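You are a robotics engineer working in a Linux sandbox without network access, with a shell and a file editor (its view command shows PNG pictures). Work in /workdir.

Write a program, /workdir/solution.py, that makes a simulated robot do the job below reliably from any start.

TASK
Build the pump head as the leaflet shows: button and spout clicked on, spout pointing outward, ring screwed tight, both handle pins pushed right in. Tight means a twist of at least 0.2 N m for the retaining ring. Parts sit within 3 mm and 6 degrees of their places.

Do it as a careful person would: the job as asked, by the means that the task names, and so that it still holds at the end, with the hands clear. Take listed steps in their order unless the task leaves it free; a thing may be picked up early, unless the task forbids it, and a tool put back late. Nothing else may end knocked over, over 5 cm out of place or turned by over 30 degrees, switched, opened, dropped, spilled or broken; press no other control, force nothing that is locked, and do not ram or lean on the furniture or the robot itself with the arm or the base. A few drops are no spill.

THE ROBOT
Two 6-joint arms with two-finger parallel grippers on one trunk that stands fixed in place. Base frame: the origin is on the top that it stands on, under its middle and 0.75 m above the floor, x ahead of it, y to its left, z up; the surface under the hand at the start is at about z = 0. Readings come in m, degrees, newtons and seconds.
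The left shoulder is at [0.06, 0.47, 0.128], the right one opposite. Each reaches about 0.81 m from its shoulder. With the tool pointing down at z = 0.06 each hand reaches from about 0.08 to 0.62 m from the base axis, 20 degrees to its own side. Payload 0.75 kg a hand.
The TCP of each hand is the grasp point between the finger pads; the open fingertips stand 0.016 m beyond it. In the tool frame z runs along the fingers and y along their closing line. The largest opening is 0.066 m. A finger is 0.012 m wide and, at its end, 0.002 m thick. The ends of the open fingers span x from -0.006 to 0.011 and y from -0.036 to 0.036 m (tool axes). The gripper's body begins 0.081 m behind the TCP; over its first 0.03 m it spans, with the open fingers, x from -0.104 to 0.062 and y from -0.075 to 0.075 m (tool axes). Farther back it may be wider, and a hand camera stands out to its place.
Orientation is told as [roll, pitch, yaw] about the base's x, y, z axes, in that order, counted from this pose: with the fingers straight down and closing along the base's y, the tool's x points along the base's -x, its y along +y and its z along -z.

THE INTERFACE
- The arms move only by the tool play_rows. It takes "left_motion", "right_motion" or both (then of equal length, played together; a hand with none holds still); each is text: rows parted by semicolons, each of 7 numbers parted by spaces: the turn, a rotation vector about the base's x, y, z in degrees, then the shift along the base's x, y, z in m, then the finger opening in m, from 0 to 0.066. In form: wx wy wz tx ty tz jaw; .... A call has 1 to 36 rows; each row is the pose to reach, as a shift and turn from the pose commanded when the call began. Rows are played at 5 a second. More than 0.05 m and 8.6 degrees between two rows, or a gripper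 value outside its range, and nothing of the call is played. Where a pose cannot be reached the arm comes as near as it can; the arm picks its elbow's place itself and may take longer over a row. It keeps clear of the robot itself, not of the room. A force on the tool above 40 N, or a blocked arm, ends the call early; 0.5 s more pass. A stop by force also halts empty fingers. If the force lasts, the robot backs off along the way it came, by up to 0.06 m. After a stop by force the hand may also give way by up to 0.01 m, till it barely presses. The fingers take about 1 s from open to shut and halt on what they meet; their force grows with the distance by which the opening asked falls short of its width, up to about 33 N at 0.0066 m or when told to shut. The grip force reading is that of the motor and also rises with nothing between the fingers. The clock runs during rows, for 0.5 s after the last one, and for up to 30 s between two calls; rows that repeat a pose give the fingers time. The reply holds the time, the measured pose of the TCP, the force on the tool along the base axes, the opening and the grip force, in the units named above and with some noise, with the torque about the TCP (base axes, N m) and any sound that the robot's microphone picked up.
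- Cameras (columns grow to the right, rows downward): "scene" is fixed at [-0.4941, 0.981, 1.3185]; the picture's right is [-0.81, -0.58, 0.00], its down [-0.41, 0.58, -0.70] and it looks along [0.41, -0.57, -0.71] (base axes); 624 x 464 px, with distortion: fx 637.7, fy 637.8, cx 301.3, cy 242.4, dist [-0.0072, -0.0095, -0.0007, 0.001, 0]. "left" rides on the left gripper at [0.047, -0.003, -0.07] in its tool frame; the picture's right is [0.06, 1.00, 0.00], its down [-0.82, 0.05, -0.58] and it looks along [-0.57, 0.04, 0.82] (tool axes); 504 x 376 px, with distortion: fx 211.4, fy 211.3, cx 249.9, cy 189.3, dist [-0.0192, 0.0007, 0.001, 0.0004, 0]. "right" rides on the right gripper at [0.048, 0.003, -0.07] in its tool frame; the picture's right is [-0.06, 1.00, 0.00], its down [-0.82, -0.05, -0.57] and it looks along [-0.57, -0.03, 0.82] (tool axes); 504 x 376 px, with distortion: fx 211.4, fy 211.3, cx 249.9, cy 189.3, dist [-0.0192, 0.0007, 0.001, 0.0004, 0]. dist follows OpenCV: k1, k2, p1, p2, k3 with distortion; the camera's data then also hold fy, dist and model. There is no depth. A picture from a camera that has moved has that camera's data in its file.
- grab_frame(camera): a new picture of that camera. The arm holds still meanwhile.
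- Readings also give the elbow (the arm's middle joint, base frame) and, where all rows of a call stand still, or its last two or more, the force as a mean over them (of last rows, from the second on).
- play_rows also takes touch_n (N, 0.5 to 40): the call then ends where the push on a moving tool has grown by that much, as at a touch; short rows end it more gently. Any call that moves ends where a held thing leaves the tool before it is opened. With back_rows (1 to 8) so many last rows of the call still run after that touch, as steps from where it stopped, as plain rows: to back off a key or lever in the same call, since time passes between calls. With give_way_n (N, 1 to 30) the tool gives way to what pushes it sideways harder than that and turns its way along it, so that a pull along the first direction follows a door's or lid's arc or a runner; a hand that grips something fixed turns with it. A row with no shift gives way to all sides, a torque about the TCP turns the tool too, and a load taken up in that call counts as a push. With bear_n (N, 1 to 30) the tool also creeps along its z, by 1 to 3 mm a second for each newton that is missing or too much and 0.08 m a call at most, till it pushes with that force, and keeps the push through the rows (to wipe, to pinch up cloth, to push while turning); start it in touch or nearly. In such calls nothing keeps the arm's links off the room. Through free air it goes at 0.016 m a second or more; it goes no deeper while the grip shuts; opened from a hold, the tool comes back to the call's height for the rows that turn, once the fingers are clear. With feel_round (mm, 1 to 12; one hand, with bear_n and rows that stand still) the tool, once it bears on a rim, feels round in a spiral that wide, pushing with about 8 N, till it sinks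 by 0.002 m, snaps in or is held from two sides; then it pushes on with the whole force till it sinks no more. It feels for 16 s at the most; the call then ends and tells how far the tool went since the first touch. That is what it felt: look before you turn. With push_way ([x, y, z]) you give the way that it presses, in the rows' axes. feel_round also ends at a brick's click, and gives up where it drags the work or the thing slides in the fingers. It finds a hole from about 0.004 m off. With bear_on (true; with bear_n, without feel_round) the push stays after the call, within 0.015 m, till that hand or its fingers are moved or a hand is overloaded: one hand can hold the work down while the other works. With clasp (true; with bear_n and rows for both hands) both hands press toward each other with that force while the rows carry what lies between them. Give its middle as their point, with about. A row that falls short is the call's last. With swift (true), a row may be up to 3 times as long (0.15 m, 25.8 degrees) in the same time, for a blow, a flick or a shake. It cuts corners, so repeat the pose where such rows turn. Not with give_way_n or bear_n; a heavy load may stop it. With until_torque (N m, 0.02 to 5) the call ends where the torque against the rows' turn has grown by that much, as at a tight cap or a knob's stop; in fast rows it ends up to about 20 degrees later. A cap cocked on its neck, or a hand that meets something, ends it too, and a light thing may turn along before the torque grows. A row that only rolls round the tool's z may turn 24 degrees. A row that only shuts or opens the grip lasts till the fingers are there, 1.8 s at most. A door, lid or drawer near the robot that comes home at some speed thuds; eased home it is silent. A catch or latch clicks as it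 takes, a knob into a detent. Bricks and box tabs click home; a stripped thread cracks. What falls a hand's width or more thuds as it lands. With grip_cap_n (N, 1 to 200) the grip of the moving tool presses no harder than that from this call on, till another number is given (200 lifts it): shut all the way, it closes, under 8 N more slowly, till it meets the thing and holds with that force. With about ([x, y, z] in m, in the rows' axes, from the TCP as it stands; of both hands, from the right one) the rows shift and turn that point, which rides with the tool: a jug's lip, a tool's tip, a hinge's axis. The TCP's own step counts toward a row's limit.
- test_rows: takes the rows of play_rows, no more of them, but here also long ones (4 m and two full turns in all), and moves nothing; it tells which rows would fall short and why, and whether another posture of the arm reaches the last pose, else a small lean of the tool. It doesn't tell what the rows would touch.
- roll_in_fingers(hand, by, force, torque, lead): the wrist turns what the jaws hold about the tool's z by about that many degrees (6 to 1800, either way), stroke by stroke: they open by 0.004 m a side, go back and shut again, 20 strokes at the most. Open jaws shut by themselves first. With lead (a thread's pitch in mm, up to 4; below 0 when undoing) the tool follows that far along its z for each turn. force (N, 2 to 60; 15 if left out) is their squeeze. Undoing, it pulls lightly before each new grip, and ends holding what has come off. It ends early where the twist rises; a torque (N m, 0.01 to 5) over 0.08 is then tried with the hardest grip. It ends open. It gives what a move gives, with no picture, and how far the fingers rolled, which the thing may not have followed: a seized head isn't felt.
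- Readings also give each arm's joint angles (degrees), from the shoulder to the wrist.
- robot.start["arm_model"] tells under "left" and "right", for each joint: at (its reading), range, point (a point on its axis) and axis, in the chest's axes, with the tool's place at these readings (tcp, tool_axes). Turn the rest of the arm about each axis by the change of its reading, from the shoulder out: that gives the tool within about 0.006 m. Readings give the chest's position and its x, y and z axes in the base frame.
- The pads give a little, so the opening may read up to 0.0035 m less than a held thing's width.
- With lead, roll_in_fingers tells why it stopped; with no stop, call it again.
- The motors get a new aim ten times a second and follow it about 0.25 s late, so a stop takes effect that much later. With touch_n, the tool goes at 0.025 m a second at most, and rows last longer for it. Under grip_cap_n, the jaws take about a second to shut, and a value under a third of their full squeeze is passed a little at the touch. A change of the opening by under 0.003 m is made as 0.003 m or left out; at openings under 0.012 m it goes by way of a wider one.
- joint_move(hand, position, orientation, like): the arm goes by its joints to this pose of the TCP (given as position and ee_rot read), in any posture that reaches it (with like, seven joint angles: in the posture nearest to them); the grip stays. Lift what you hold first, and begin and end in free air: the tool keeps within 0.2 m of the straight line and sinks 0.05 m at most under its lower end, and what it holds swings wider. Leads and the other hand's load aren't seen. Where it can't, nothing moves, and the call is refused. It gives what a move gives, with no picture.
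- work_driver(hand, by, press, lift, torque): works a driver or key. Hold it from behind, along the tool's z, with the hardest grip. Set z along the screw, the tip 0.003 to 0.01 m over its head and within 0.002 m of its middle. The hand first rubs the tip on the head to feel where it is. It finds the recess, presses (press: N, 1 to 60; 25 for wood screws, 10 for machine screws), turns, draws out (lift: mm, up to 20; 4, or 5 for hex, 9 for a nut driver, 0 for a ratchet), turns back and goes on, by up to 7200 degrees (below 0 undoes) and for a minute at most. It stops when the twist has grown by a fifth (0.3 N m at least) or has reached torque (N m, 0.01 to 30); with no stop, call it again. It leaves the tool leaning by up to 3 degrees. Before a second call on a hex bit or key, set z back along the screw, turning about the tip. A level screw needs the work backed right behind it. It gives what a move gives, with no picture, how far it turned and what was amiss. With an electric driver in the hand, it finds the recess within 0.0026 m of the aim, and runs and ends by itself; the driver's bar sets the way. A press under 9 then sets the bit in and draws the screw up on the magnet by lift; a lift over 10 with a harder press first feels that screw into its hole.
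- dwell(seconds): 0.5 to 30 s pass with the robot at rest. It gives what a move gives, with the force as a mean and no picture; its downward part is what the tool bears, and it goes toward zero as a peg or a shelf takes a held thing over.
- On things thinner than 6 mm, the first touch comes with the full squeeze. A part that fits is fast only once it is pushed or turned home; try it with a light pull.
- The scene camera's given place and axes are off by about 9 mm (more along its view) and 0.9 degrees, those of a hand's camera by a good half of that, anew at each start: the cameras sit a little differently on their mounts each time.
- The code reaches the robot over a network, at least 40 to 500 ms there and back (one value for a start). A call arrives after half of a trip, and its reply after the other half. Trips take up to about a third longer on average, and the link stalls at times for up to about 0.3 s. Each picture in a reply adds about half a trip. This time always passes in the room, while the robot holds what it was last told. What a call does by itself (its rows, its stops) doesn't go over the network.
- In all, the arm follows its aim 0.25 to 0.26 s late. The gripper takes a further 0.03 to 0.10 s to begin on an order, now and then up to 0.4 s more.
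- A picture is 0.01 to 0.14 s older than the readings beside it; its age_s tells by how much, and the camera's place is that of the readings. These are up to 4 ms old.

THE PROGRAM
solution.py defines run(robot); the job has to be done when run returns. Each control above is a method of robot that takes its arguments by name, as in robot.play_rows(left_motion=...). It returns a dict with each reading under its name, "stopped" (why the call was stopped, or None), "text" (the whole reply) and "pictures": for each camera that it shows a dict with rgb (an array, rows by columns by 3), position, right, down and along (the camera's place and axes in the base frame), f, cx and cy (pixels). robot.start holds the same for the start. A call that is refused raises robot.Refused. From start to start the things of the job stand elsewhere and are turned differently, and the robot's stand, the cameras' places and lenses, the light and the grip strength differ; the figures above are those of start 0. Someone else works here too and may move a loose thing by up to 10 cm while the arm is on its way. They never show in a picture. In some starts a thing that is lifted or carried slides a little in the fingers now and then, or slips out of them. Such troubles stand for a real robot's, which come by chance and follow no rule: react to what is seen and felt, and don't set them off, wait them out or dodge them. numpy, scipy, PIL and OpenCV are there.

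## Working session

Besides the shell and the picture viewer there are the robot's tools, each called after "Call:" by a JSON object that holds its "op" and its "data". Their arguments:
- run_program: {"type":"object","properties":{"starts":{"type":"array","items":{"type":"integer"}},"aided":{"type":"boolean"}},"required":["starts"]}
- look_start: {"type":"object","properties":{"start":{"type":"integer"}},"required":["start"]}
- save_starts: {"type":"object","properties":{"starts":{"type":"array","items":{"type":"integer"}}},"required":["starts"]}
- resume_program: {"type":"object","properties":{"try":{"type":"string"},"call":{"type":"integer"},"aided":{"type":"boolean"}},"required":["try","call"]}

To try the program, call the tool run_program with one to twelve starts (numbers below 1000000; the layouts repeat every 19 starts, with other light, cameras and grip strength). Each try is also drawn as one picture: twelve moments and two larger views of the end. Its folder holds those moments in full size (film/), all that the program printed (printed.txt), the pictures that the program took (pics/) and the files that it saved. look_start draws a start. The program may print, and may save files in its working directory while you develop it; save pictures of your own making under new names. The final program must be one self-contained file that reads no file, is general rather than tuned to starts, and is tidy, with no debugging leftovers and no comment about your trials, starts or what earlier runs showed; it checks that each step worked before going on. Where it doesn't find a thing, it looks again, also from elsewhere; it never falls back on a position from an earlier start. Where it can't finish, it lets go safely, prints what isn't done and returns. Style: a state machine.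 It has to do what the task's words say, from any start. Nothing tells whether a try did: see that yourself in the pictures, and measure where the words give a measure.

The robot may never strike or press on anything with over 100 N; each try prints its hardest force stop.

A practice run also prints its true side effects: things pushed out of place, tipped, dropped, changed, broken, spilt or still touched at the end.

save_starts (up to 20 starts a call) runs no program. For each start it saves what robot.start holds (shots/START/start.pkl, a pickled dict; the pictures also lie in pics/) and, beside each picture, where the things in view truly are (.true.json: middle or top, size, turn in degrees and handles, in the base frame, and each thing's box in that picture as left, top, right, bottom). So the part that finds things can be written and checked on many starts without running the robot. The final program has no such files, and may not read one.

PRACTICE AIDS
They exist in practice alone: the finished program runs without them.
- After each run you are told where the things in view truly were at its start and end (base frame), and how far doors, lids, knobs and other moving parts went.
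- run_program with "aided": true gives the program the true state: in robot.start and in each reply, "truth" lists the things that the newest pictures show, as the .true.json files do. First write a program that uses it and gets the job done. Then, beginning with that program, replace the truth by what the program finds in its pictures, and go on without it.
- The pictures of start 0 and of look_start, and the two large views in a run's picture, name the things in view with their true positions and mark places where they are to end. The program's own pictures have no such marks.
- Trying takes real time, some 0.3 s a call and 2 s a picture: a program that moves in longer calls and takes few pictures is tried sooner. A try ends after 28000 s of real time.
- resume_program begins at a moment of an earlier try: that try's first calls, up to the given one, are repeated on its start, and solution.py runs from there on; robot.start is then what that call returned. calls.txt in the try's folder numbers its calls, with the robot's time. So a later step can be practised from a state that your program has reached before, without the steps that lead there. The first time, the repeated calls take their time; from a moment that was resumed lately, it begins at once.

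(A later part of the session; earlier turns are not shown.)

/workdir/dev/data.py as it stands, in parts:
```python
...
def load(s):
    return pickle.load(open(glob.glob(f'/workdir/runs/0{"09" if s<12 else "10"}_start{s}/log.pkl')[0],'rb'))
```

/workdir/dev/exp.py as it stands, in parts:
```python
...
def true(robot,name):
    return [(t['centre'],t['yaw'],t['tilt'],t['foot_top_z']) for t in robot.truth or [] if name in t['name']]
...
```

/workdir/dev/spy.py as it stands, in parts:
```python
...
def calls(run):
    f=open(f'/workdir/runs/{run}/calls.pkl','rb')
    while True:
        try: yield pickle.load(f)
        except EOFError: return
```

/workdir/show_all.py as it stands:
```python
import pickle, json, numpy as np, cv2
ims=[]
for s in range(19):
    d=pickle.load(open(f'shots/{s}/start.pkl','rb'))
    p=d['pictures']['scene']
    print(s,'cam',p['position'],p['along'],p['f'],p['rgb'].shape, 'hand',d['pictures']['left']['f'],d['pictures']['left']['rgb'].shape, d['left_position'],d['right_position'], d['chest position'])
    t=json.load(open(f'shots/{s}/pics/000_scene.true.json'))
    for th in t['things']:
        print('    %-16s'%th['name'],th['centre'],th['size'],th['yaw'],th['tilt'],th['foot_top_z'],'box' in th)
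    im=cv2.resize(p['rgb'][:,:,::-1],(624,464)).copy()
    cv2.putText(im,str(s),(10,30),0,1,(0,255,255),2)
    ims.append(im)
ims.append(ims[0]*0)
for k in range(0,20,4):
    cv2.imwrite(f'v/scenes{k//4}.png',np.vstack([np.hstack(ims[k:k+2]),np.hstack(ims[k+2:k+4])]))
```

```bash
cd /workdir; cat src/80_bench.py src/85_hands.py src/88_fitting.py; cat build.py dev/exp.py dev/spy.py dev/ed.py dev/mm.py; cat solution.py
```

```text
# ------------------------------------------------------------------------------------------ the bench

SURVEY = [(0, 220, 200, -120, 15), (15, 200, 240, -30, -10), (40, 280, 240, 0, -10), (70, 440, 240, -30, -10),
          (65, 420, 220, 50, 0), (40, 360, 220, -70, 10), (25, 250, 200, 100, 15)]
PARK = 5, 240, 240
LARGE = ['tray', 'housing', 'handle', 'ring', 'button', 'bellows']
SMALL = ['valve', 'pin', 'pin', 'spout', 'spring']


class Lost(Trouble):
    """A thing is not where it was thought to be."""

    def __init__(self, thing):
        super().__init__(f'the {thing.kind} is not where it was')
        self.thing = thing


class Bench:
    """The two arms and the things before them."""

    def __init__(self, robot):
        self.robot, self.things, self.seats = robot, [], {}
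        self.arms = left, right = [Arm(robot, name) for name in SIDES]
        left.other, right.other = right, left
        self.ground, self.scenery = np.ones(PLAN.shape[:2], np.uint8), np.zeros((0, 3))

    def thing(self, kind):
        return next(t for t in self.things if t.kind == kind and t not in self.seats)

    def standing(self):
        """The things that no hand holds, with the fitted ones brought along with the housing."""
        for thing, seat in self.seats.items():
            thing.value = self.thing('housing').value @ seat
        return [t for t in self.things if all(t not in self.carried(arm) for arm in self.arms)]

    def group(self, thing):
        return [thing, *self.seats] if thing.kind == 'housing' else [thing]

    def carried(self, arm):
        return self.group(arm.load) if arm.load else []

    def obstacles(self, near=None, but=()):
        """Dots on all that a hand has to keep clear of; dense only about one place, if one is given."""
        dots = np.vstack([t.dots() for t in self.standing() if t not in but] + [self.scenery[:0]])
        if near is None:
            return np.vstack([dots[::5], self.scenery])
        away = np.linalg.norm(dots[:, :2] - near[:2], axis=1)
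        scenery = self.scenery[np.linalg.norm(self.scenery[:, :2] - near[:2], axis=1) < 0.25]
        return np.vstack([dots[away < 0.07], dots[(away >= 0.07) & (away < 0.22)][::8], scenery])

    # ---- looking

    def survey(self):
        """Looks the bench over with both hand cameras, finds how the arms are off and where the things lie."""
        views = []
        for arm in self.arms:
            arm.home(arm.joints(polar(arm.side, *PARK)))
        for arm in self.arms:
            own = [arm.view(self.robot.start['pictures'][arm.name], OPEN)]
            for place in SURVEY:
                arm.swing(arm.joints(polar(arm.side, *place)))
                own.append(arm.look())
            arm.swing(arm.joints(polar(arm.side, *PARK)))
            arm.find_mount(own)
            views += own
        line_up(views)
        self.views = views
        self.things = []
        for kinds, reaches in ((LARGE, (6, 4, 3)), (SMALL, (3, 2))):
            for kind in kinds:
                thing = find(kind, views, self.things, cv2.erode(self.ground, disc(0.01)))
                self.things += [thing] if thing else []
                if kind == 'tray':
                    self.ground = open_ground(views, self.things)
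            bundle(views, self.things, reaches)
        self.ground = open_ground(views, self.things)
        self.scenery = scenery(self.ground)

    def fit(self, thing, views, reach=12, turns=(0, -6, 6, -12, 12)):
        """Fits a thing to some views near where it was; raises Lost if it is not there."""
        before, covers = thing.value, self.standing() + [t for arm in self.arms for t in self.carried(arm)]
        sights = sights_of(thing, views, covers)
        if sights and reach:
            upright = thing.kind in ROUND and abs(before[2, 2]) > 0.9
            slide(sights, [thing.spun(a) for a in turns[:1 if upright else None]],
                  grid((reach, 1), (reach, 1), (0, 1)) * MM)
        if sights:
            self.standing()
            adjust(sights, [thing.resting()], (4, 2, 2))
        thing.score, thing.paint = mean_score(sights), painted(sights)
        if thing.score < 0.22 or thing.paint < 0.35:
            thing.value = before
            raise Lost(thing)

    def fit_load(self, arm, view):
        """Finds how the load sits in the fingers; raises Lost if it is not there."""
        thing, held, offset = arm.load, arm.held, inverse(arm.site)
        sights = [Sight(view, t.shape, held, offset @ self.seats.get(t, np.eye(4)), 0.3 * (t is thing), fixed(arm.mount))
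                  for t in self.carried(arm)]
        held.value = arm.taken
        adjust(sights, [tie(held, arm.taken, [0.7, 0.3, 0.7, 1, 1.5, 1.5])], (4, 2, 2))
        steady = mean_score(sights), painted(sights), held.value
        slide(sights, [nudge(arm.taken, np.r_[0, 0, 0, EY * a * DEG]) for a in range(-24, 25, 6)],
              grid((6, 1), (0, 1), (6, 1)) * MM)
        adjust(sights, [tie(held, arm.taken, [1.5, 0.3, 1.5, 1, 10, 3])], (4, 2, 2))
        slid = mean_score(sights), painted(sights), held.value
        if slid[0] > steady[0] + 0.05:
            arm.taken = held.value
        thing.score, thing.paint, held.value = slid if arm.taken is held.value else steady
        thing.value = arm.pose() @ arm.point()
        if thing.paint < 0.35:
            raise Lost(thing)

    # ---- moving

    def load_box(self, arm):
        if arm.load:
            corners = np.vstack([apply(arm.point() @ self.seats.get(t, np.eye(4)), t.shape.corners)
                                 for t in self.carried(arm)]) / MM
            return np.array([corners.min(0), corners.max(0)])

    def travel(self, arm, M, opening=None):
        """Takes the hand to a pose, no higher over the things on its way than it has to go."""
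        goal, dots, load = arm.joints(M), self.obstacles(), self.load_box(arm)
        if goal is None:
            raise Trouble(f'the {arm.name} arm cannot reach there')
        widths = min(arm.opening, opening or OPEN), max(arm.opening, opening or 0)

        def room(q):
            return clearance(arm.tool(q), dots, *widths, load)

        needed = min(14, room(arm.q) - 1, room(goal) - 1)
        for height in (0, 60, 80, 100, 120, 145, 170, 210, 260):
            corners = [raised(arm, arm.pose(), height), raised(arm, M, height), goal]
            if all(q is not None for q in corners):
                path = joint_path([arm.q] + corners)
                if all(room(q) >= needed and room((q + r) / 2) >= needed for q, r in zip(path, [arm.q] + path)):
                    return arm.swing(*corners, opening=opening)
        raise Trouble(f'the {arm.name} arm finds no clear way')

    def park(self, arm):
        M = polar(arm.side, *PARK)
        if distance(arm.pose(), M) > 40:
            self.travel(arm, M)


def painted(sights):
    """How well the pictures show a shape's paints where it should be in view, from 0 to 1."""
    found = [np.zeros(1)]
    for sight, others in covering(sights):
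        shape, M, view = sight.shape, sight.pose(), sight.view
        points = apply(M, shape.dots[shape.few])
        seen = view.shows(points, [shape.triangles(M)] + others)
        columns, rows = view.project(points[seen]).round().astype(int).T
        found.append(view.paints()[rows, columns, shape.paint[shape.dot_face[shape.few[seen]]]] / 255)
    return np.concatenate(found).mean()


def raised(arm, M, height):
    """The joint readings for the pose M lifted to a height in mm, leaning outward if it has to; else None."""
    outward = unit((M[:3, 3] - SHOULDER * [1, arm.side, 1]) * [1, 1, 0])
    for lean in (0, 8, 16, 25, 35):
        q = arm.joints(nudge(M, np.r_[EZ * max(0, height * MM - M[2, 3]), np.cross(outward, EZ) * lean * DEG]))
        if q is not None:
            return q


def scenery(ground):
    """Dots on the robot's column and on a slope, as steep as the leaflet, that rises over all unknown ground."""
    depth = cv2.distanceTransform(1 - ground, cv2.DIST_L2, 3)[::5, ::5] * CELL
    k = (depth > 0) & (depth < 0.15) & (PLAN[::5, ::5, 0] > -0.08)
    column = [(*at[:2], z) for at in circle(ROBOT[0][2], 16) for z in np.arange(0, 0.4, 0.015)]
    return np.vstack([np.c_[PLAN[::5, ::5][k], 0.02 + 1.5 * depth[k]], column])
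# ------------------------------------------------------------------------------- taking and setting down

def wide(grip):
    """The opening with which a grip is approached."""
    return min(OPEN, grip.width + 12)


class Hands(Bench):
    """Plans and makes the moves with which things are taken, carried and set down."""

    def cost(self, arm, M, grip, dots, opened):
        """How awkward and how cramped a grip is with the tool at pose M; None if it will not do."""
        awkward = strain(arm, M)
        if awkward is not None:
            room = clearance(M, dots, grip.width, opened)
            return awkward + 2 * ramp(room, 7, 0) ** 2 if room > 0.3 else None

    def takings(self, thing):
        """The ways to take a thing where it lies, easiest first: cost, arm and grip."""
        dots = self.obstacles(thing.centre(), self.group(thing))
        options = [(self.cost(arm, thing.value @ grip.tool, grip, dots, wide(grip)), arm, grip)
                   for grip in self.grips(thing) if (thing.value @ grip.tool)[2, 2] < -0.6 for arm in self.arms]
        return sorted((option for option in options if option[0] is not None), key=lambda option: option[0])

    def grips(self, thing):
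        ringed = thing.kind == 'housing' and any(t.kind == 'ring' for t in self.seats)
        return GRIPS['pump' if ringed else thing.kind]

    def plan(self, thing, goals, takings):
        """The easiest way to bring a thing to one of some poses with one grip: cost, arm, grip and goal; or None."""
        dots, best = self.obstacles(apply(goals[0], thing.shape.centre), self.group(thing)), None
        for first, arm, grip in takings:
            for goal in goals if best is None or first < best[0] else []:
                M = goal @ grip.tool
                second = self.cost(arm, M, grip, dots, grip.width + 4) if M[2, 2] < -0.6 else None
                if second is not None and (best is None or first + 2 * second < best[0]):
                    best = first + 2 * second, arm, grip, goal
        return best

    def take(self, arm, thing, grip):
        """Looks at a thing from close by, closes the fingers on it and checks that they hold it."""
        self.park(arm.other)
        views, opened = [], wide(grip)
        for back, reach in ((shift(12, 0, -50), 25), (shift(z=-22), 4)):
            M = thing.value @ grip.tool @ back
            arm.line(M) if views else self.travel(arm, M, opened)
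            views.append(arm.look())
            self.fit(thing, views, reach)
            self.square(arm, thing, grip, M)
        arm.settle(thing.value @ grip.tool @ shift(z=-14), [1.2, 1, 3, 2, 2, 3], tries=3)
        arm.line(thing.value @ grip.tool, speed=5)
        arm.settle(thing.value @ grip.tool, [1, 1, 0.8, 2, 2, 3], tries=4)
        arm.grip(0)
        if abs(arm.opening + 1.5 - grip.width) > 3.5:
            width = arm.opening
            arm.grip(opened)
            arm.line(arm.pose() @ shift(z=-40))
            raise Trouble(f'the fingers closed to {width:.1f} mm on the {thing.kind}')
        miss = gap(inverse(arm.pose()) @ thing.value @ grip.site, grip.held)
        arm.load, arm.site, arm.taken = thing, grip.site, nudge(grip.held, miss * [1, 0, 1, 0, 1, 0])
        arm.held = Node(arm.taken)
        arm.line(shift(z=22) @ arm.pose(), speed=6)
        self.fit_load(arm, arm.look())

    def square(self, arm, thing, grip, M):
        """Turns a round thing's pose about its own axis, which no picture can tell, to suit the tool's pose M."""
        if thing.kind in ROUND:
            thing.value = thing.value @ turn(EZ, gap(inverse(thing.value) @ M, grip.tool)[5] / DEG)

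    def let_go(self, arm, wider=8):
        """Opens the fingers and draws them back from the load."""
        arm.load.value = arm.pose() @ arm.point()
        arm.load = None
        arm.grip(min(OPEN, arm.opening + 1.5 + wider))
        arm.line(arm.pose() @ shift(z=-30), speed=8)

    def set_down(self, arm, goal):
        """Stands the load on the mat."""
        self.travel(arm, shift(z=18) @ goal @ inverse(arm.point()))
        self.fit_load(arm, arm.look())
        arm.line(shift(z=-1.5) @ goal @ inverse(arm.point()), speed=4)
        self.let_go(arm)
# ------------------------------------------------------------------------------------ fitting the parts

class Fitter(Hands):
    """Puts parts into the housing."""

    def off(self, arm, seat):
        """How far the load is from a pose in the housing's frame, in mm and degrees along that pose's axes."""
        return gap(inverse(self.thing('housing').value @ seat) @ arm.pose() @ arm.point(), np.eye(4)) / UNITS

    def watch(self, arm, reach=0):
        """Finds the load and the housing in one picture."""
        view = arm.look()
        self.fit_load(arm, view)
        self.fit(self.thing('housing'), [view], reach)
        return view

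    def offer(self, arm, seat, tolerance):
        """Holds the load at a pose in the housing's frame, till the picture agrees."""
        for _ in range(4):
            arm.settle(self.thing('housing').value @ seat, tolerance, arm.point())
            self.watch(arm)
            if (abs(self.off(arm, seat)) < 1.3 * np.array(tolerance)).all():
                return
import glob,sys
def text(upto='99'): return '\n\n\n'.join(open(f).read().strip('\n') for f in sorted(glob.glob('/workdir/src/*.py')) if f.split('/')[-1][:2]<=upto)+'\n'
if __name__=='__main__':
    open('/workdir/dev/core.py','w').write(text())
    if 'final' in sys.argv: open('/workdir/solution.py','w').write(text())
"Dev only: checkpoints and reports for experiments."
import sys,time,io,os,glob; from core import *; from spy import *; import core
class P(pickle.Pickler):
    def persistent_id(s,o): return 'robot' if isinstance(o,Spy) else 'world' if o is WORLD else None
class U(pickle.Unpickler):
    def persistent_load(s,k): return s.robot if k=='robot' else WORLD
def save(b,tag):
    with open(f'state_{tag}.pkl','wb') as f: P(f).dump((b.robot.n,b))
    open("marks.txt","a").write(f"{tag} {b.robot.n}\n")
def restore(robot,run,tag):
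    u=U(open(f'/workdir/runs/{run}/state_{tag}.pkl','rb')); u.robot=robot; n,b=u.load()
    if robot: robot.n=n
    return b
def true(robot,name):
    return [(t['centre'],t['yaw'],t['tilt'],t['foot_top_z']) for t in robot.truth or [] if name in t['name']]
def snap(b,view,name,z=2):
    from lay import draw
    b.standing(); items=[(t.shape,t.value) for t in b.things]
    cv2.imwrite(f'{name}.png',draw(view,items,z))
def rel(robot,name):
    a=true(robot,name); h=true(robot,'housing')
    return (((np.array(a[0][0][:2])-h[0][0][:2])/MM).round().tolist(), a[0][2], a[0][3]) if a and h else (a,h)
NAME=dict(valve='valve',spring='spring',bellows='bellows',button='pump button',ring='retaining',spout='spout',handle='carrying',pin='pin')
def sounds(r): return [l for l in r['text'].split('\n') if not l.startswith(('left_','right_','chest','clock','left joints','right joints'))]
def here(): return os.getcwd().split('start')[-1]
"Dev only: wraps the robot, logging all calls."
import pickle,time,numpy as np
np.set_printoptions(precision=2,suppress=True,linewidth=200)
class Spy:
    def __init__(s,robot,n=0): s.robot=robot; s.start=robot.start; s.Refused=robot.Refused; s.n=n; s.log=open('calls.pkl','wb'); s.truth=robot.start.get('truth'); s.last=robot.start
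    def __getattr__(s,name):
        def call(**k):
            s.n+=1; r=getattr(s.robot,name)(**k)
            if r.get('truth'): s.truth=r['truth']
            s.last=r; pickle.dump((s.n,name,k,r),s.log); s.log.flush(); return r
        return call
def calls(run):
    f=open(f'/workdir/runs/{run}/calls.pkl','rb')
    while True:
        try: yield pickle.load(f)
        except EOFError: return
def sub(f,*pairs):
    f='/workdir/src/'+f; s=open(f).read()
    for a,b in pairs:
        assert a in s,(f,a); s=s.replace(a,b)
    open(f,'w').write(s)
def cut(f,a,b,new):
    "replaces from a up to (not including) b"
    f='/workdir/src/'+f; s=open(f).read(); i=s.index(a); j=s.index(b,i) if b else len(s); open(f,'w').write(s[:i]+new+s[j:])
"montage: mm.py out cols [crop x0,y0,x1,y1|-] scale files..."
import sys; from mont import *
out,cols,crop,z=sys.argv[1],int(sys.argv[2]),sys.argv[3],float(sys.argv[4]); ims=[]
for f in sys.argv[5:]:
    im=cv2.imread(f)
    if crop!='-':
        x0,y0,x1,y1=[float(x) for x in crop.split(',')]; H,W=im.shape[:2]; im=im[int(y0*H):int(y1*H),int(x0*W):int(x1*W)]
    ims.append(cv2.resize(im,None,fx=z,fy=z,interpolation=cv2.INTER_AREA if z<1 else cv2.INTER_CUBIC))
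cv2.imwrite(f'/workdir/v/{out}.png',montage(ims,cols,[f.split('runs/')[-1] for f in sys.argv[5:]]))
import sys; sys.path.insert(0,'/workdir/dev')
from exp import *
def merge(b,new={}):
    b.fitted=getattr(b,'fitted',{}); b.fitted.update(b.seats); b.fitted.update(new); b.seats={}
    b.things=[t for t in b.things if t not in b.fitted]
    b.thing('housing').shape=SHAPES['housing'].joined([(SHAPES[t.kind],M) for t,M in b.fitted.items() if t.kind not in('valve','spring')])
def run(robot):
    robot=Spy(robot); b=restore(robot,f'027_start{here()}','handle_offered'); h=b.thing('housing'); merge(b)
    arm=[a for a in b.arms if a.load][0]; th=arm.load
    arm.line(shift(z=35)@arm.pose()); h.value=h.spun(125-heading(h.value[:3,0]))
    v=b.watch(arm,12); snap(b,v,'above',3); print(h.score,heading(h.value[:3,0]),true(robot,'housing'))
    arm.line(h.value@shift(-4,0,49)@inverse(arm.point()),speed=6); n=robot.n
    b.offer(arm,shift(-4,0,48),[1,.5,1,.6,.6,.5]); print('  calls',robot.n-n,'off',b.off(arm,np.eye(4)),true(robot,'carrying')); snap(b,b.watch(arm),'offered',3)
    for x,z in ((-4,41),(-4,33),(-4,27),(0,26),(3,26)):
        arm.line(h.value@shift(x,0,z)@inverse(arm.point()),speed=3); v=b.watch(arm,3); print(x,z,b.off(arm,np.eye(4)),arm.force,true(robot,'housing'),true(robot,'carrying'))
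    snap(b,v,'in',3); b.let_go(arm); v=arm.look(); b.fit(h,[v]); b.fit(th,[v],3); snap(b,v,'done',3); print(gap(inverse(h.value)@th.value,np.eye(4))/UNITS,true(robot,'housing'),true(robot,'carrying')); save(b,'handle')
```

```bash
cd /workdir; ls v | head -100; ls runs | tail -30; cat dev/lay.py; python3 show_all.py | head -60
```

```text
a.png
b.png
c.png
scenes0.png
scenes1.png
scenes2.png
scenes3.png
scenes4.png
012_start21
012_start26
012_start4
013_start2
014_start2
014_start4
014_start8
015_start2
015_start4
016_start2
017_start2
017_start4
017_start8
018_start8
019_start1
019_start2
019_start4
019_start8
020_start8
021_start8
022_start2
022_start3
022_start4
022_start8
023_start4
024_start4
025_start4
026_start4
027_start4
028_start4
"Loads a layout's recorded pictures as views, with the true poses of the parts."
from core import *; from data import load; from mont import *
import pickle
np.set_printoptions(precision=2,suppress=True,linewidth=200)
def start(s): return pickle.load(open(f'/workdir/shots/{s}/start.pkl','rb'))
def views_of(s,close=True):
    st=start(s); eyes={h:Eye(h,st) for h in SIDES}; V=[]
    for e in load(s):
        if e['kind']!='pic' or not close and not (e['name']=='start' or e['name'].startswith('survey')): continue
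        v=eyes[e['hand']].view(e['pic'],e['read'][e['hand']+'_gripper_width']/MM); v.name=e['hand'][0]+' '+e['name']; v.truth=e['truth'] or []; V.append(v)
    for h,eye in eyes.items(): eye.sc=eye.find_mount([v for v in V if v.eye is eye][:4])
    return eyes,V
def truth_of(s):
    import json
    out={}
    for t in json.load(open(f'/workdir/shots/{s}/pics/000_scene.true.json'))['things']: out.setdefault(t['name'],[]).append(t)
    return out
def draw(view,items,z=2,g=0.6,crop=None):
    im=cv2.resize((255*(view.rgb[:,:,::-1]/255.)**g).astype(np.uint8),None,fx=z,fy=z,interpolation=cv2.INTER_CUBIC)
    C=inverse(view.camera.value); items=[(s,C@M) for s,M in items]; tr=[s.triangles(M) for s,M in items]
    for i,(s,M) in enumerate(items):
        e,t,c=view.outline(s,M,tr[:i]+tr[i+1:],max(1.2,5/z))
        if not len(e): continue
        uv=(view.project(apply(M,s.on_edges(e,t)[0]))+0.5)*z-0.5
        for p,cc in zip(uv,c): cv2.circle(im,(int(round(p[0]*8)),int(round(p[1]*8))),6,(0,0,255) if cc else (0,255,255),-1,cv2.LINE_AA,3)
    if crop is not None:
        P,n=crop; c=(view.project(apply(C,P))+0.5)*z-0.5; im=cv2.getRectSubPix(im,(n,n),(float(round(c[0])),float(round(c[1]))))
    return im
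import models
NAMED={'air valve':'valve','pump spring':'spring','pump bellows':'bellows','pump button':'button','retaining ring':'ring'}
def true_parts(s,truth=None):
    "name -> pose, as far as the truth tells"
    T={}
    if truth is None:
        for c in ('scene','left','right'):
            import json
            for t in json.load(open(f'/workdir/shots/{s}/pics/000_{c}.true.json'))['things']:
                if not any(np.allclose(t['centre'],u['centre'],atol=0.003) for u in T.get(t['name'],[])): T.setdefault(t['name'],[]).append(t)
    else:
        for t in truth: T.setdefault(t['name'],[]).append(t)
    P={}
    for n,k in NAMED.items():
        for t in T.get(n,[]):
            if t['tilt']<3: P[k]=pose(p=t['centre'][:2]+[max(t['foot_top_z'][0],0)])
    for t in T.get('pump housing',[]): P['housing']=pose(p=t['centre'][:2]+[0])@turn(EZ,t['yaw']-90)@shift(-0.4)
    for t in T.get('carrying handle',[]): P['handle']=pose(p=t['centre'][:2]+[0])@turn(EZ,t['yaw']-90)@shift(33)
    pins=sorted(T.get('handle pin',[]),key=lambda t:t['centre'][1])
    for i,t in enumerate(pins): P[f'pin{i}']=pose(p=t['centre'])@turn(EX,90)@shift(z=-17.5)
    if len(pins)==2 and s!=9: P['tray']=pose(p=[pins[0]['centre'][0]-0.035,pins[0]['centre'][1]+0.064,0])
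    return P,T
0 cam [-0.4941  0.981   1.3185] [ 0.4074 -0.5711 -0.7127] 637.7 (464, 624, 3) hand 211.4 (376, 504, 3) [0.3324, 0.1229, 0.2232] [0.3637, -0.2064, 0.2236] [0.0001, -0.0001, 0.128]
    pump housing     [0.306, 0.055, 0.027] [0.112, 0.151, 0.054] 120.0 0 [0.0, 0.054] True
    air valve        [0.263, 0.2, 0.025] [0.016, 0.016, 0.034] -98.0 0 [0.008, 0.042] True
    pump spring      [0.101, -0.021, 0.017] [0.024, 0.023, 0.034] 37.0 0 [0.0, 0.034] True
    pump bellows     [0.163, -0.34, 0.023] [0.048, 0.048, 0.046] 129.0 0 [0.0, 0.046] True
    carrying handle  [0.314, -0.136, 0.008] [0.108, 0.086, 0.015] 21.0 0 [0.0, 0.015] True
    handle pin       [0.316, 0.246, 0.016] [0.013, 0.013, 0.035] 93.0 91 [0.01, 0.023] False
    handle pin       [0.316, 0.171, 0.016] [0.013, 0.013, 0.035] 93.0 91 [0.01, 0.023] False
    pump button      [0.065, -0.188, 0.009] [0.048, 0.048, 0.018] 158.0 0 [0.0, 0.018] True
    retaining ring   [0.267, -0.351, 0.01] [0.061, 0.061, 0.019] 32.0 0 [0.0, 0.019] True
    pouring spout    [0.282, 0.349, 0.012] [0.018, 0.06, 0.035] 70.0 90 [-0.001, 0.025] True
    leaflet          [0.558, 0.028, 0.133] [0.42, 0.193, 0.265] -95.0 0 [0.0, 0.265] True
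1 cam [-0.0064  0.7725  0.3209] [ 0.3957 -0.8774 -0.2714] 637.7 (464, 624, 3) hand 211.4 (376, 504, 3) [0.3043, 0.1824, 0.2834] [0.3455, -0.0784, 0.2222] [0.0001, -0.0, 0.1282]
    pump housing     [0.363, 0.033, 0.027] [0.112, 0.151, 0.054] 8.0 0 [0.0, 0.054] True
    air valve        [0.46, 0.136, 0.017] [0.016, 0.016, 0.034] 148.0 0 [0.0, 0.034] True
    pump spring      [0.472, 0.187, 0.017] [0.024, 0.023, 0.034] -45.0 0 [0.0, 0.034] True
    pump bellows     [0.179, -0.298, 0.023] [0.048, 0.048, 0.046] -104.0 0 [0.0, 0.046] True
    carrying handle  [0.375, -0.138, 0.008] [0.108, 0.086, 0.015] 86.0 0 [0.0, 0.015] True
    handle pin       [0.366, 0.296, 0.016] [0.013, 0.013, 0.035] 93.0 91 [0.01, 0.023] True
    handle pin       [0.366, 0.221, 0.016] [0.013, 0.013, 0.035] 93.0 91 [0.01, 0.023] True
    pump button      [0.155, -0.181, 0.009] [0.048, 0.048, 0.018] -115.0 0 [0.0, 0.018] True
    retaining ring   [0.258, -0.139, 0.01] [0.061, 0.061, 0.019] -103.0 0 [0.0, 0.019] True
    pouring spout    [0.291, 0.333, 0.015] [0.018, 0.06, 0.035] -24.0 90 [0.004, 0.027] True
    leaflet          [0.624, 0.007, 0.133] [0.42, 0.193, 0.265] -93.0 0 [0.0, 0.265] True
2 cam [ 0.046  -0.0514  1.0291] [ 0.2652  0.0564 -0.9625] 637.7 (464, 624, 3) hand 211.4 (376, 504, 3) [0.343, 0.0899, 0.2227] [0.3142, -0.1633, 0.2242] [0.0001, 0.0001, 0.128]
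    pump housing     [0.272, 0.025, 0.027] [0.112, 0.151, 0.054] 107.0 0 [0.0, 0.054] True
    air valve        [0.453, -0.009, 0.017] [0.016, 0.016, 0.034] 157.0 0 [0.0, 0.034] True
    pump spring      [0.405, -0.001, 0.017] [0.024, 0.023, 0.034] -123.0 0 [0.0, 0.034] True
    pump bellows     [0.451, -0.103, 0.023] [0.048, 0.048, 0.046] -85.0 0 [0.0, 0.046] True
    carrying handle  [0.326, -0.176, 0.008] [0.108, 0.086, 0.015] -87.0 0 [0.0, 0.015] True
    handle pin       [0.366, 0.246, 0.016] [0.013, 0.013, 0.035] 93.0 91 [0.01, 0.023] True
    handle pin       [0.366, 0.171, 0.016] [0.013, 0.013, 0.035] 93.0 91 [0.01, 0.023] True
    pump button      [0.125, -0.08, 0.009] [0.048, 0.048, 0.018] 162.0 0 [0.0, 0.018] True
    retaining ring   [0.301, -0.355, 0.01] [0.061, 0.061, 0.019] 133.0 0 [0.0, 0.019] True
    pouring spout    [0.316, 0.365, 0.007] [0.018, 0.06, 0.035] -5.0 90 [-0.004, 0.019] True
    leaflet          [0.611, 0.04, 0.133] [0.42, 0.193, 0.265] -90.0 0 [0.0, 0.265] True
3 cam [-0.2091  0.2084  1.3616] [ 0.3169 -0.1478 -0.9369] 637.7 (464, 624, 3) hand 211.4 (376, 504, 3) [0.3631, 0.2084, 0.224] [0.3228, -0.1459, 0.2234] [0.0, -0.0, 0.1281]
    pump housing     [0.169, 0.063, 0.027] [0.112, 0.151, 0.054] 122.0 0 [0.0, 0.054] True
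    air valve        [0.341, 0.024, 0.017] [0.016, 0.016, 0.034] -144.0 0 [0.0, 0.034] True
    pump spring      [0.37, 0.257, 0.017] [0.024, 0.023, 0.034] -140.0 0 [0.0, 0.034] True
    pump bellows     [0.254, -0.103, 0.023] [0.048, 0.048, 0.046] 100.0 0 [0.0, 0.046] True
    carrying handle  [0.379, -0.249, 0.008] [0.108, 0.086, 0.015] -139.0 0 [0.0, 0.015] True
    handle pin       [0.266, 0.296, 0.016] [0.013, 0.013, 0.035] 93.0 91 [0.01, 0.023] True
    handle pin       [0.266, 0.221, 0.016] [0.013, 0.013, 0.035] 93.0 91 [0.01, 0.023] True
    pump button      [0.091, -0.08, 0.009] [0.048, 0.048, 0.018] -75.0 0 [0.0, 0.018] True
    retaining ring   [0.122, -0.277, 0.01] [0.061, 0.061, 0.019] 13.0 0 [0.0, 0.019] True
    pouring spout    [0.224, 0.348, 0.024] [0.018, 0.06, 0.035] -101.0 4 [0.005, 0.044] True
    leaflet          [0.527, 0.06, 0.133] [0.42, 0.193, 0.265] -89.0 0 [0.0, 0.265] True
4 cam [-0.1838  1.0481  0.4786] [ 0.3899 -0.8646 -0.317 ] 637.7 (464, 624, 3) hand 211.4 (376, 504, 3) [0.3298, 0.1297, 0.2728] [0.3163, -0.1602, 0.2239] [-0.0, -0.0, 0.1279]
    pump housing     [0.251, 0.019, 0.027] [0.112, 0.151, 0.054] -162.0 0 [0.0, 0.054] True
    air valve        [0.448, 0.151, 0.017] [0.016, 0.016, 0.034] 93.0 0 [0.0, 0.034] True
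    pump spring      [0.443, 0.255, 0.017] [0.024, 0.023, 0.034] -100.0 0 [0.0, 0.034] True
    pump bellows     [0.189, -0.279, 0.023] [0.048, 0.048, 0.046] 105.0 0 [0.0, 0.046] True
    carrying handle  [0.376, -0.186, 0.008] [0.108, 0.086, 0.015] 180.0 0 [0.0, 0.015] True
    handle pin       [0.366, 0.246, 0.016] [0.013, 0.013, 0.035] 93.0 91 [0.01, 0.023] True
    handle pin       [0.366, 0.171, 0.016] [0.013, 0.013, 0.035] 93.0 91 [0.01, 0.023] True
    pump button      [0.148, -0.152, 0.009] [0.048, 0.048, 0.018] 45.0 0 [0.0, 0.018] True
    retaining ring   [0.289, -0.298, 0.01] [0.061, 0.061, 0.019] 61.0 0 [0.0, 0.019] True
    pouring spout    [0.224, 0.321, 0.007] [0.018, 0.06, 0.035] 3.0 90 [-0.004, 0.019] True
    leaflet          [0.607, -0.027, 0.133] [0.42, 0.193, 0.265] -93.0 0 [0.0, 0.265] TrueTraceback (most recent call last):
  File "/workdir/show_all.py", line 9, in <module>
    print('    %-16s'%th['name'],th['centre'],th['size'],th['yaw'],th['tilt'],th['foot_top_z'],'box' in th)
    ~~~~~^^^^^^^^^^^^^^^^^^^^^^^^^^^^^^^^^^^^^^^^^^^^^^^^^^^^^^^^^^^^^^^^^^^^^^^^^^^^^^^^^^^^^^^^^^^^^^^^^^
BrokenPipeError: [Errno 32] Broken pipe
```

View /workdir/start0/pics/000_scene.png

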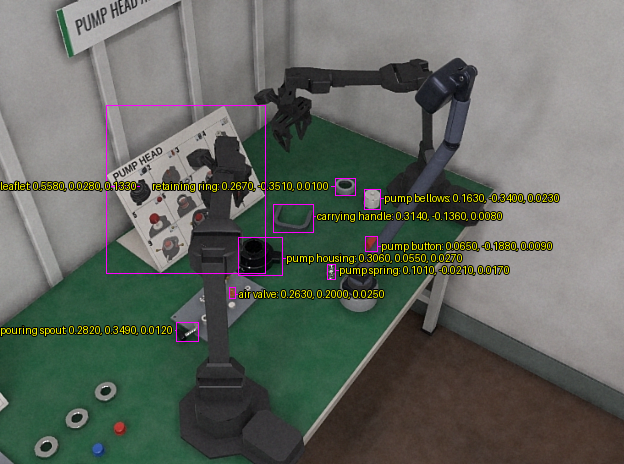

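```bash
cd /workdir; cat > dev/tab.py <<'E'
import json
for s in range(19):
    T={}
    for c in ('scene','left','right'):
        for t in json.load(open(f'/workdir/shots/{s}/pics/000_{c}.true.json'))['things']:
            T.setdefault(t['name'],{})[tuple(round(x,2) for x in t['centre'])]=t
    o=[]
    for n,k in (('pump housing','H'),('air valve','V'),('pump spring','Sg'),('pump bellows','Be'),('pump button','Bu'),('retaining ring','R'),('pouring spout','Sp'),('carrying handle','Ha'),('handle pin','P'),('leaflet','L')):
        for t in T.get(n,{}).values():
            c=t['centre']; o.append(f"{k}({c[0]*100:.0f},{c[1]*100:.0f}"+(f" y{t['yaw']:.0f}" if k in('H','Sp','Ha') else '')+(f" t{t['tilt']:.0f}" if t['tilt']>3 and k!='P' else '')+')')
    print(s,' '.join(o))
E
python3 dev/tab.py; ls runs/028_start4 runs/025_start4; cat runs/025_start4/marks.txt
```

```text
0 H(31,6 y120) V(26,20) Sg(10,-2) Be(16,-34) Bu(6,-19) R(27,-35) Sp(28,35 y70 t90) Ha(31,-14 y21) P(32,25) P(32,17) L(56,3)
1 H(36,3 y8) V(46,14) Sg(47,19) Be(18,-30) Bu(16,-18) R(26,-14) Sp(29,33 y-24 t90) Ha(38,-14 y86) P(37,30) P(37,22) L(62,1)
2 H(27,2 y107) V(45,-1) Sg(40,-0) Be(45,-10) Bu(12,-8) R(30,-36) Sp(32,36 y-5 t90) Ha(33,-18 y-87) P(37,25) P(37,17) L(61,4)
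3 H(17,6 y122) V(34,2) Sg(37,26) Be(25,-10) Bu(9,-8) R(12,-28) Sp(22,35 y-101 t4) Ha(38,-25 y-139) P(27,30) P(27,22) L(53,6)
4 H(25,2 y-162) V(45,15) Sg(44,26) Be(19,-28) Bu(15,-15) R(29,-30) Sp(22,32 y3 t90) Ha(38,-19 y180) P(37,25) P(37,17) L(61,-3)
5 H(29,2 y-88) V(31,20) Sg(46,12) Be(9,-6) Bu(29,-12) R(29,-25) Sp(32,39 y41 t80) Ha(44,-14 y-163) P(37,30) P(37,22) L(61,16)
6 H(38,4 y-5) V(11,11) Sg(30,28) Be(16,2) Bu(13,-14) R(45,-37) Sp(30,35 y119 t88) Ha(38,-20 y-15) P(37,25) P(37,17) L(60,1)
7 H(10,-15 y111) V(38,-18) Sg(15,8) Be(31,-49) Bu(30,-31) R(22,-47) Sp(33,14 y39 t81) Ha(42,-29 y85) P(37,5) P(37,-3) L(62,75)
8 H(17,-1 y-75) V(32,-12) Sg(27,9) Be(35,2) Bu(25,-16) R(21,-31) Sp(18,28 y151 t90) Ha(36,-32 y34) P(27,25) P(27,17) L(52,3)
9 H(18,-6 y-173) V(36,-1) Sg(13,5) Be(1,-11) Bu(4,29) R(18,30) Sp(22,-31 y-91 t90) Ha(8,17 y-117) P(8,-30) P(8,-22)
10 H(19,5 y-115) V(39,9) Sg(32,8) Be(35,-8) Bu(18,-14) R(26,-36) Sp(25,35 y-90) Ha(45,-25 y-111) P(32,30) P(32,22) L(56,16)
11 H(27,8 y-8) V(41,16) Sg(42,26) Be(29,-10) Bu(15,-2) R(11,-22) Sp(16,33 y-130 t90) Ha(37,-23 y5) P(32,30) P(32,22) L(56,2)
12 H(21,3 y-138) Be(41,12) Bu(23,-27) R(34,-30) Sp(34,37 y-72 t90) Ha(46,-22 y78) P(37,30) P(37,22) L(62,9)
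13 H(8,-15 y137) V(16,2) Sg(31,-8) Be(33,-50) Bu(33,-38) R(16,-34) Sp(24,23 y-34 t90) Ha(30,-20 y-116) P(32,10) P(32,2) L(57,80) L(57,-14)
14 H(31,3 y53) V(31,-12) Sg(43,0) Be(11,-8) Bu(16,-28) R(19,-39) Sp(20,28 y-158 t90) Ha(34,-25 y-61) P(37,25) P(37,17) L(62,5)
15 H(34,3 y-40) V(36,16 t73) Sg(8,15) Be(14,3) Bu(14,-16) R(24,-38) Sp(22,29 y-104 t92) Ha(30,-17 y-165) P(32,25) P(32,17) L(56,2)
16 H(21,4 y77) V(32,20) Sg(36,7) Be(43,5) Bu(23,-10) R(18,-32) Sp(30,38 y-68 t90) Ha(41,-6 y-100) P(37,25) P(37,17) L(61,8)
17 H(20,10 y-134) V(45,10) Sg(39,3) Be(11,-17) Bu(22,-9) R(20,-20) Sp(24,34 y-32 t90) Ha(38,-13 y-172) P(32,30) P(32,22) L(58,4)
18 H(40,8 y130) V(12,24) Sg(22,13) Be(22,-2) Bu(33,-14) R(15,-14) Sp(30,35 y-90) Ha(45,-12 y-90) P(37,30) P(37,22) L(62,8)
runs/025_start4:
calls.pkl
calls.txt
end.png
film
film.png
marks.txt
pics
printed.txt
s0.png
s1.png
solution.py
state_ring.pkl

runs/028_start4:
above.png
calls.pkl
calls.txt
film
film.png
offered.png
pics
printed.txt
solution.py
ring 296
```

```bash
cd /workdir; cat runs/016_start2/solution.py; head -c 5000 runs/016_start2/printed.txt; ls runs/016_start2
```

```text
import sys,time; sys.path.insert(0,'/workdir/dev')
from core import *
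from spy import *
def run(robot):
    robot=Spy(robot); L,R=Arm(robot,'left'),Arm(robot,'right'); L.other,R.other=R,L
    for a in (L,R): a.swing(a.joints(polar(a.side,5,240,240)))
    def tool(side,x,y,z,lean,spin): return shift(x,side*y,z)@turn(EX,-side*lean)@turn(EZ,side*spin)@DOWN
    for lspin,llean in ((-90,0),(90,0),(-90,20),(90,20),(-90,35)):
        M=tool(1,270,75,45,llean,lspin); q=L.joints(M)
        if q is None: print('no',lspin,llean); continue
        L.swing(L.joints(shift(z=90)@M),opening=13)
        for rspin,rlean in ((-90,0),(90,0),(0,0),(180,0),(-90,25),(90,25),(0,25),(180,25),(-90,45),(90,45)):
            qs=[R.joints(tool(-1,270,y,110,rlean,rspin)) for y in range(220,-31,-10)]
            qs=[q for q in qs if q is not None]
            if not qs: continue
            t=robot.test_rows(right_motion=R.rows(qs,0))['text']
            import re
            m=re.search(r'\(row (\d+): ([^;]*)',t)
            print(lspin,llean,'|',rspin,rlean,len(qs),(round(-forward(-1,qs[int(m[1])-1])[1,3]*1000),m[2][14:]) if m else t[:60])
        L.swing(L.joints(polar(1,5,240,240)))
-90 0 | -90 0 26 (80, 'meet the other arm')
-90 0 | 90 0 26 (70, 'meet the other arm')
-90 0 | 0 0 26 (80, 'meet the other arm')
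-90 0 | 180 0 26 (80, 'meet the other arm')
-90 0 | -90 25 26 (10, 'meet the other arm')
-90 0 | 90 25 26 (10, 'meet the other arm')
-90 0 | 0 25 26 (10, 'meet the other arm')
-90 0 | 180 25 26 (10, 'meet the other arm')
-90 0 | -90 45 26 every row is in reach
-90 0 | 90 45 26 every row is in reach
90 0 | -90 0 26 (10, 'meet the other arm')
90 0 | 90 0 26 (10, 'meet the other arm')
90 0 | 0 0 26 (10, 'meet the other arm')
90 0 | 180 0 26 (10, 'meet the other arm')
90 0 | -90 25 26 every row is in reach
90 0 | 90 25 26 every row is in reach
90 0 | 0 25 26 every row is in reach
90 0 | 180 25 26 every row is in reach
90 0 | -90 45 26 every row is in reach
90 0 | 90 45 26 every row is in reach
-90 20 | -90 0 26 (20, 'meet the other arm')
-90 20 | 90 0 26 (20, 'meet the other arm')
-90 20 | 0 0 26 (20, 'meet the other arm')
-90 20 | 180 0 26 (20, 'meet the other arm')
-90 20 | -90 25 26 every row is in reach
-90 20 | 90 25 26 every row is in reach
-90 20 | 0 25 26 every row is in reach
-90 20 | 180 25 26 every row is in reach
-90 20 | -90 45 26 every row is in reach
-90 20 | 90 45 26 every row is in reach
90 20 | -90 0 26 (-10, 'meet the other arm')
90 20 | 90 0 26 (-10, 'meet the other arm')
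90 20 | 0 0 26 (-10, 'meet the other arm')
90 20 | 180 0 26 (-10, 'meet the other arm')
90 20 | -90 25 26 every row is in reach
90 20 | 90 25 26 every row is in reach
90 20 | 0 25 26 every row is in reach
90 20 | 180 25 26 every row is in reach
90 20 | -90 45 26 every row is in reach
90 20 | 90 45 26 every row is in reach
-90 35 | -90 0 26 (-20, 'meet the other arm')
-90 35 | 90 0 26 (-20, 'meet the other arm')
-90 35 | 0 0 26 (-10, 'meet the other arm')
-90 35 | 180 0 26 (-20, 'meet the other arm')
-90 35 | -90 25 26 every row is in reach
-90 35 | 90 25 26 every row is in reach
-90 35 | 0 25 26 every row is in reach
-90 35 | 180 25 26 every row is in reach
-90 35 | -90 45 26 every row is in reach
-90 35 | 90 45 26 every row is in reach
calls.pkl
calls.txt
film
film.png
pics
printed.txt
solution.py
```

View /workdir/runs/028_start4/offered.png

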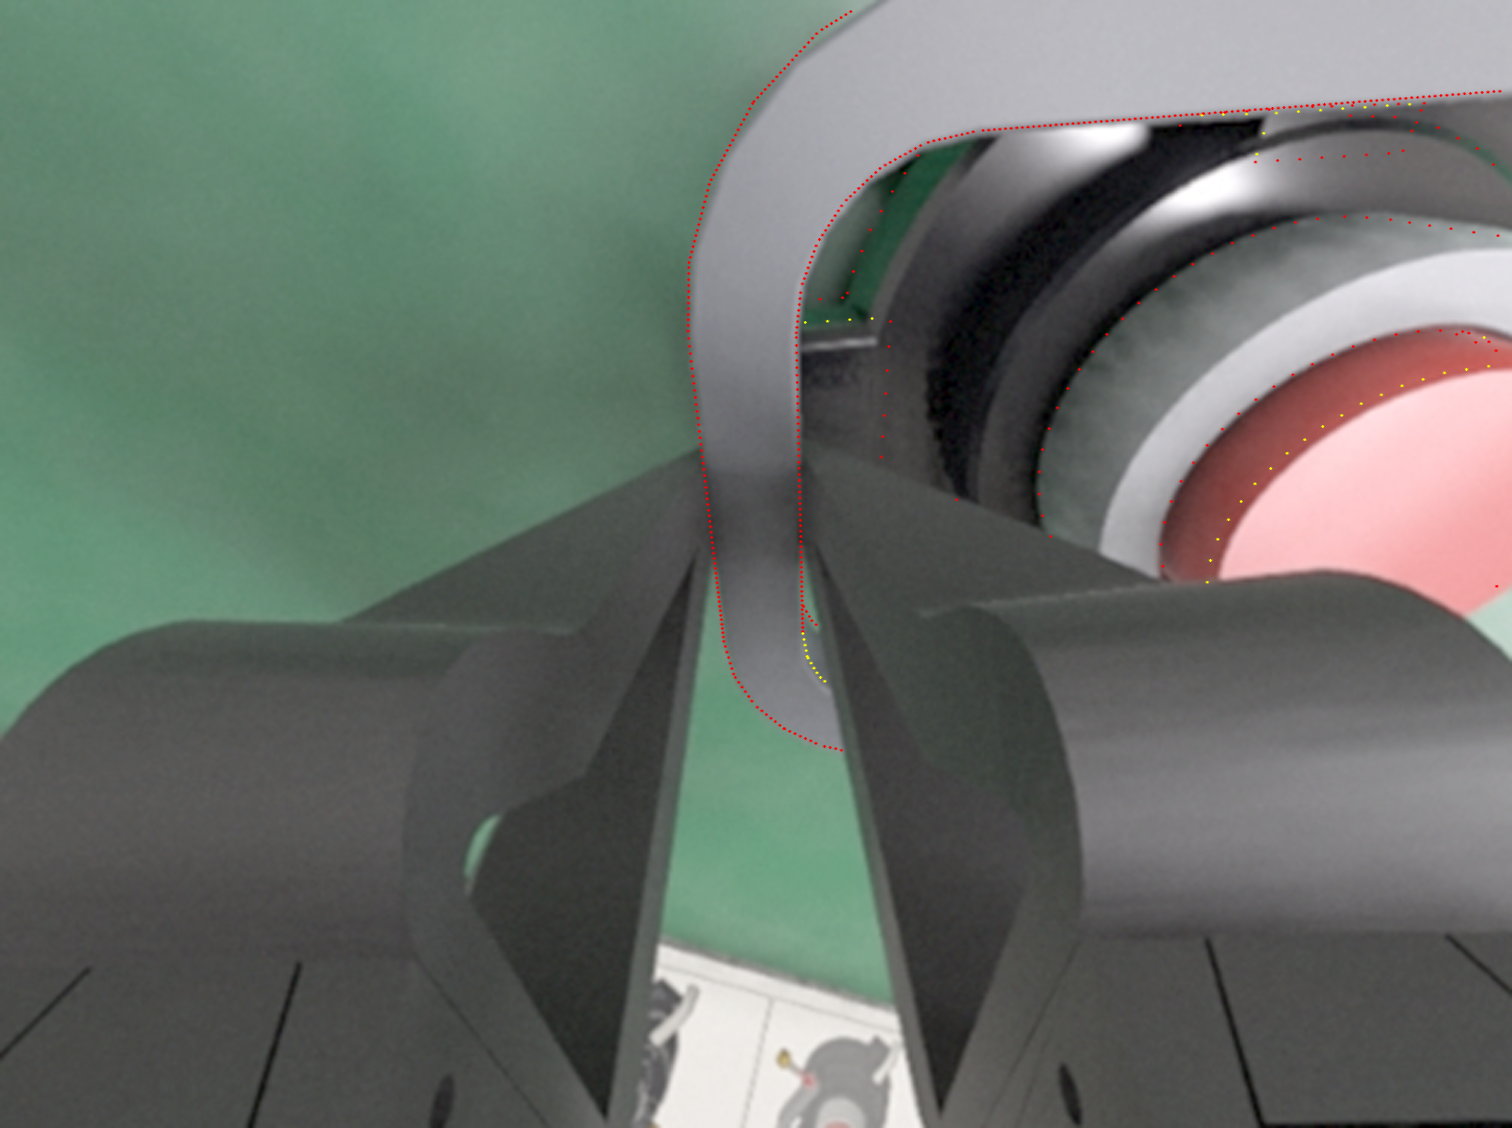

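```bash
cd /workdir; export OMP_NUM_THREADS=1 OPENBLAS_NUM_THREADS=1; cd dev; python3 - <<'E'
from spy import *
seen=set()
for n,name,k,r in calls('028_start4'):
    if name not in seen:
        seen.add(name); print(name,list(r.keys())); print(r['text'][:1500]); print('---')
for n,name,k,r in calls('016_start2'):
    if name=='test_rows' and 'meet' in r['text']: print(r['text'][:900]); print(r.keys()); break
E
cat ../runs/025_start4/solution.py; cat ../runs/024_start4/solution.py
```

```text
play_rows ['stopped', 'text', 'clock', 'left_position', 'left_ee_rot', 'left_contact_force', 'left_torque', 'left_gripper_width', 'left_grip_force', 'left_joint angles', 'left_elbow', 'right_position', 'right_ee_rot', 'right_contact_force', 'right_torque', 'right_gripper_width', 'right_grip_force', 'right_joint angles', 'right_elbow', "right joints allow a turn about the tool's z of", 'chest position', 'chest axes', 'truth', 'pictures']
clock: 594.3
left_position: [0.2898, 0.4478, 0.2413]
left_ee_rot: [-1.4, 1.8, -6.4]
left_contact_force: [-0.2, 0.4, -0.7]
left_torque: [-0.01, -0.02, 0.0]
left_gripper_width: 0.0261
left_grip_force: 0.1
left_joint angles: [4.3, -23.0, 0.0, 110.4, 1.3, 94.5, -2.0]
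left_elbow: [-0.002, 0.4749, 0.4271]
right_position: [0.2732, -0.075, 0.1014]
right_ee_rot: [1.0, 1.3, 30.5]
right_contact_force: [1.3, 2.5, -0.5]
right_torque: [0.01, 0.04, 0.0]
right_gripper_width: 0.0116
right_grip_force: 22.8
right_joint angles: [61.0, 21.0, 0.0, 85.5, 1.6, 74.0, 30.0]
right_elbow: [0.1389, -0.3269, 0.387]
right joints allow a turn about the tool's z of: [140.0, -200.0]
chest position: [-0.0, -0.0, 0.1279]
chest axes: [[1.0, 0.0, 0.0], [0.0, 1.0, 0.0], [0.0, 0.0, 1.0]]
---
grab_frame ['stopped', 'text', 'taken', 'truth', 'pictures']
taken
---
right hand would fall short: row 15, 16, 17, 18, 19, 20, 21, 22, 23, 24, 25, 26 (row 15: the arm would meet the other arm; short by 0.005 m and 0.0 degrees; no clear posture reaches the last pose from here; it does with the tool turned by [21.0, 21.0, 0.0] degrees about the base axes)
dict_keys(['stopped', 'text', 'right hand would fall short', 'truth', 'pictures'])
import sys; sys.path.insert(0,'/workdir/dev')
from exp import *
def run(robot):
    robot=Spy(robot); b=restore(robot,f'024_start{here()}','ring_turned'); h=b.thing('housing')
    arm=[a for a in b.arms if a.load][0]; th=arm.load
    arm.rest(); h.value=pose(p=(arm.pose()@arm.point())[:3,3]*[1,1,0])@turn(EZ,-39); arm.load=None; b.seats[th]=shift(z=49)
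    for stroke in range(2):
        arm.grip(66); q=arm.q.copy(); q[5]=150*DEG*arm.side; arm.swing(q); v=arm.look(); b.fit(h,[v],6,range(-40,41,5)); snap(b,v,f's{stroke}',3)
        M=pose(p=apply(h.value,[0,0,0.062]))@turn(EZ,heading(-arm.pose()[:3,0]))@DOWN
        print(h.score,arm.settle(M,[.5,.5,1,.5,.5,10])); arm.grip(0); print(arm.opening,rel(robot,'retaining'))
        F=15; r=arm.press(-F*EZ,np.eye(4)); aim=arm.aim.copy(); z0=arm.pose()[2,3]
        for k in range(10):
            aims=[aim-np.r_[0,0,0,0,0,a*DEG*arm.side] for a in (6,12,18,24,30,30)]; aim=aims[-1]
            r=arm.play(aims); v=arm.look()
            print(k,'z %.1f lag %.2f'%((arm.pose()[2,3]-z0)/MM,(aim-arm.q)[5]/DEG),arm.force,arm.torque,sounds(r),true(robot,'retaining')[0][1:],true(robot,'housing')[0][:2])
            if abs(arm.torque[2])>0.9: break
        arm.rest()
        if abs(arm.torque[2])>0.9: break
    arm.grip(66); arm.line(shift(z=40)@arm.pose()); v=arm.look(); b.fit(h,[v],10,range(-180,180,5)); snap(b,v,'end',3); save(b,'ring')
import sys; sys.path.insert(0,'/workdir/dev')
from exp import *
def run(robot):
    robot=Spy(robot); b=restore(robot,f'023_start{here()}','button'); h=b.thing('housing')
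    kind='ring'; th=b.thing(kind); z=50
    T=[t for t in b.takings(th) if abs(t[2].held[2,2])>.999]
    cost,arm,grip,goal=b.plan(th,[h.value@shift(z=z)@turn(EZ,a) for a in SPINS],T)
    b.take(arm,th,grip); print(kind,arm.name,'cost %.1f w %.1f sc %.2f'%(cost,arm.opening,th.score),gap(arm.held.value,grip.held)/UNITS)
    def q6(a):
        q=arm.joints(h.value@shift(z=z)@turn(EZ,a)@grip.tool); return 9 if q is None else abs(q[5]*arm.side-150*DEG)
    seat=turn(EZ,min(SPINS,key=q6))
    b.travel(arm,h.value@seat@shift(z=86)@inverse(arm.point())); v=b.watch(arm,25); snap(b,v,'above',3); print(arm.q/DEG)
    arm.line(h.value@seat@shift(z=63)@inverse(arm.point()),speed=6); n=robot.n
    b.offer(arm,seat@shift(z=62),[.5,.5,1,.6,.6,10]); print('  calls',robot.n-n,'off',b.off(arm,seat),rel(robot,NAME[kind]))
    save(b,kind+'_offered')
    for z in (58,55,52,49):
        arm.line(h.value@seat@shift(z=z)@inverse(arm.point()),speed=3); print(z,b.off(arm,seat),arm.force,sounds(robot.last))
    v=arm.look(); print(rel(robot,NAME[kind])); snap(b,v,'on',3); save(b,'ring_on')
    for k in range(10):
        P=arm.pose()@arm.point(); path=[arm.joints(P@turn(EZ,-a)@inverse(arm.point())) for a in (5,10,15,20,25,30,30)]
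        if any(q is None for q in path): break
        J=jacobian(arm.side,arm.q,arm.point()); push=J[:3].T@(-6*EZ)/STIFFNESS
        w=np.array([0,0,0,0,0,np.sign(path[-1][5]-arm.q[5])])
        r=arm.play([q+arm.lead(q,w)+push for q in path]); v=arm.look()
        print(k,b.off(arm,seat),arm.force,arm.torque,sounds(r),true(robot,'retaining')[0][1:],true(robot,'housing')[0][:2])
    save(b,'ring_turned')
```

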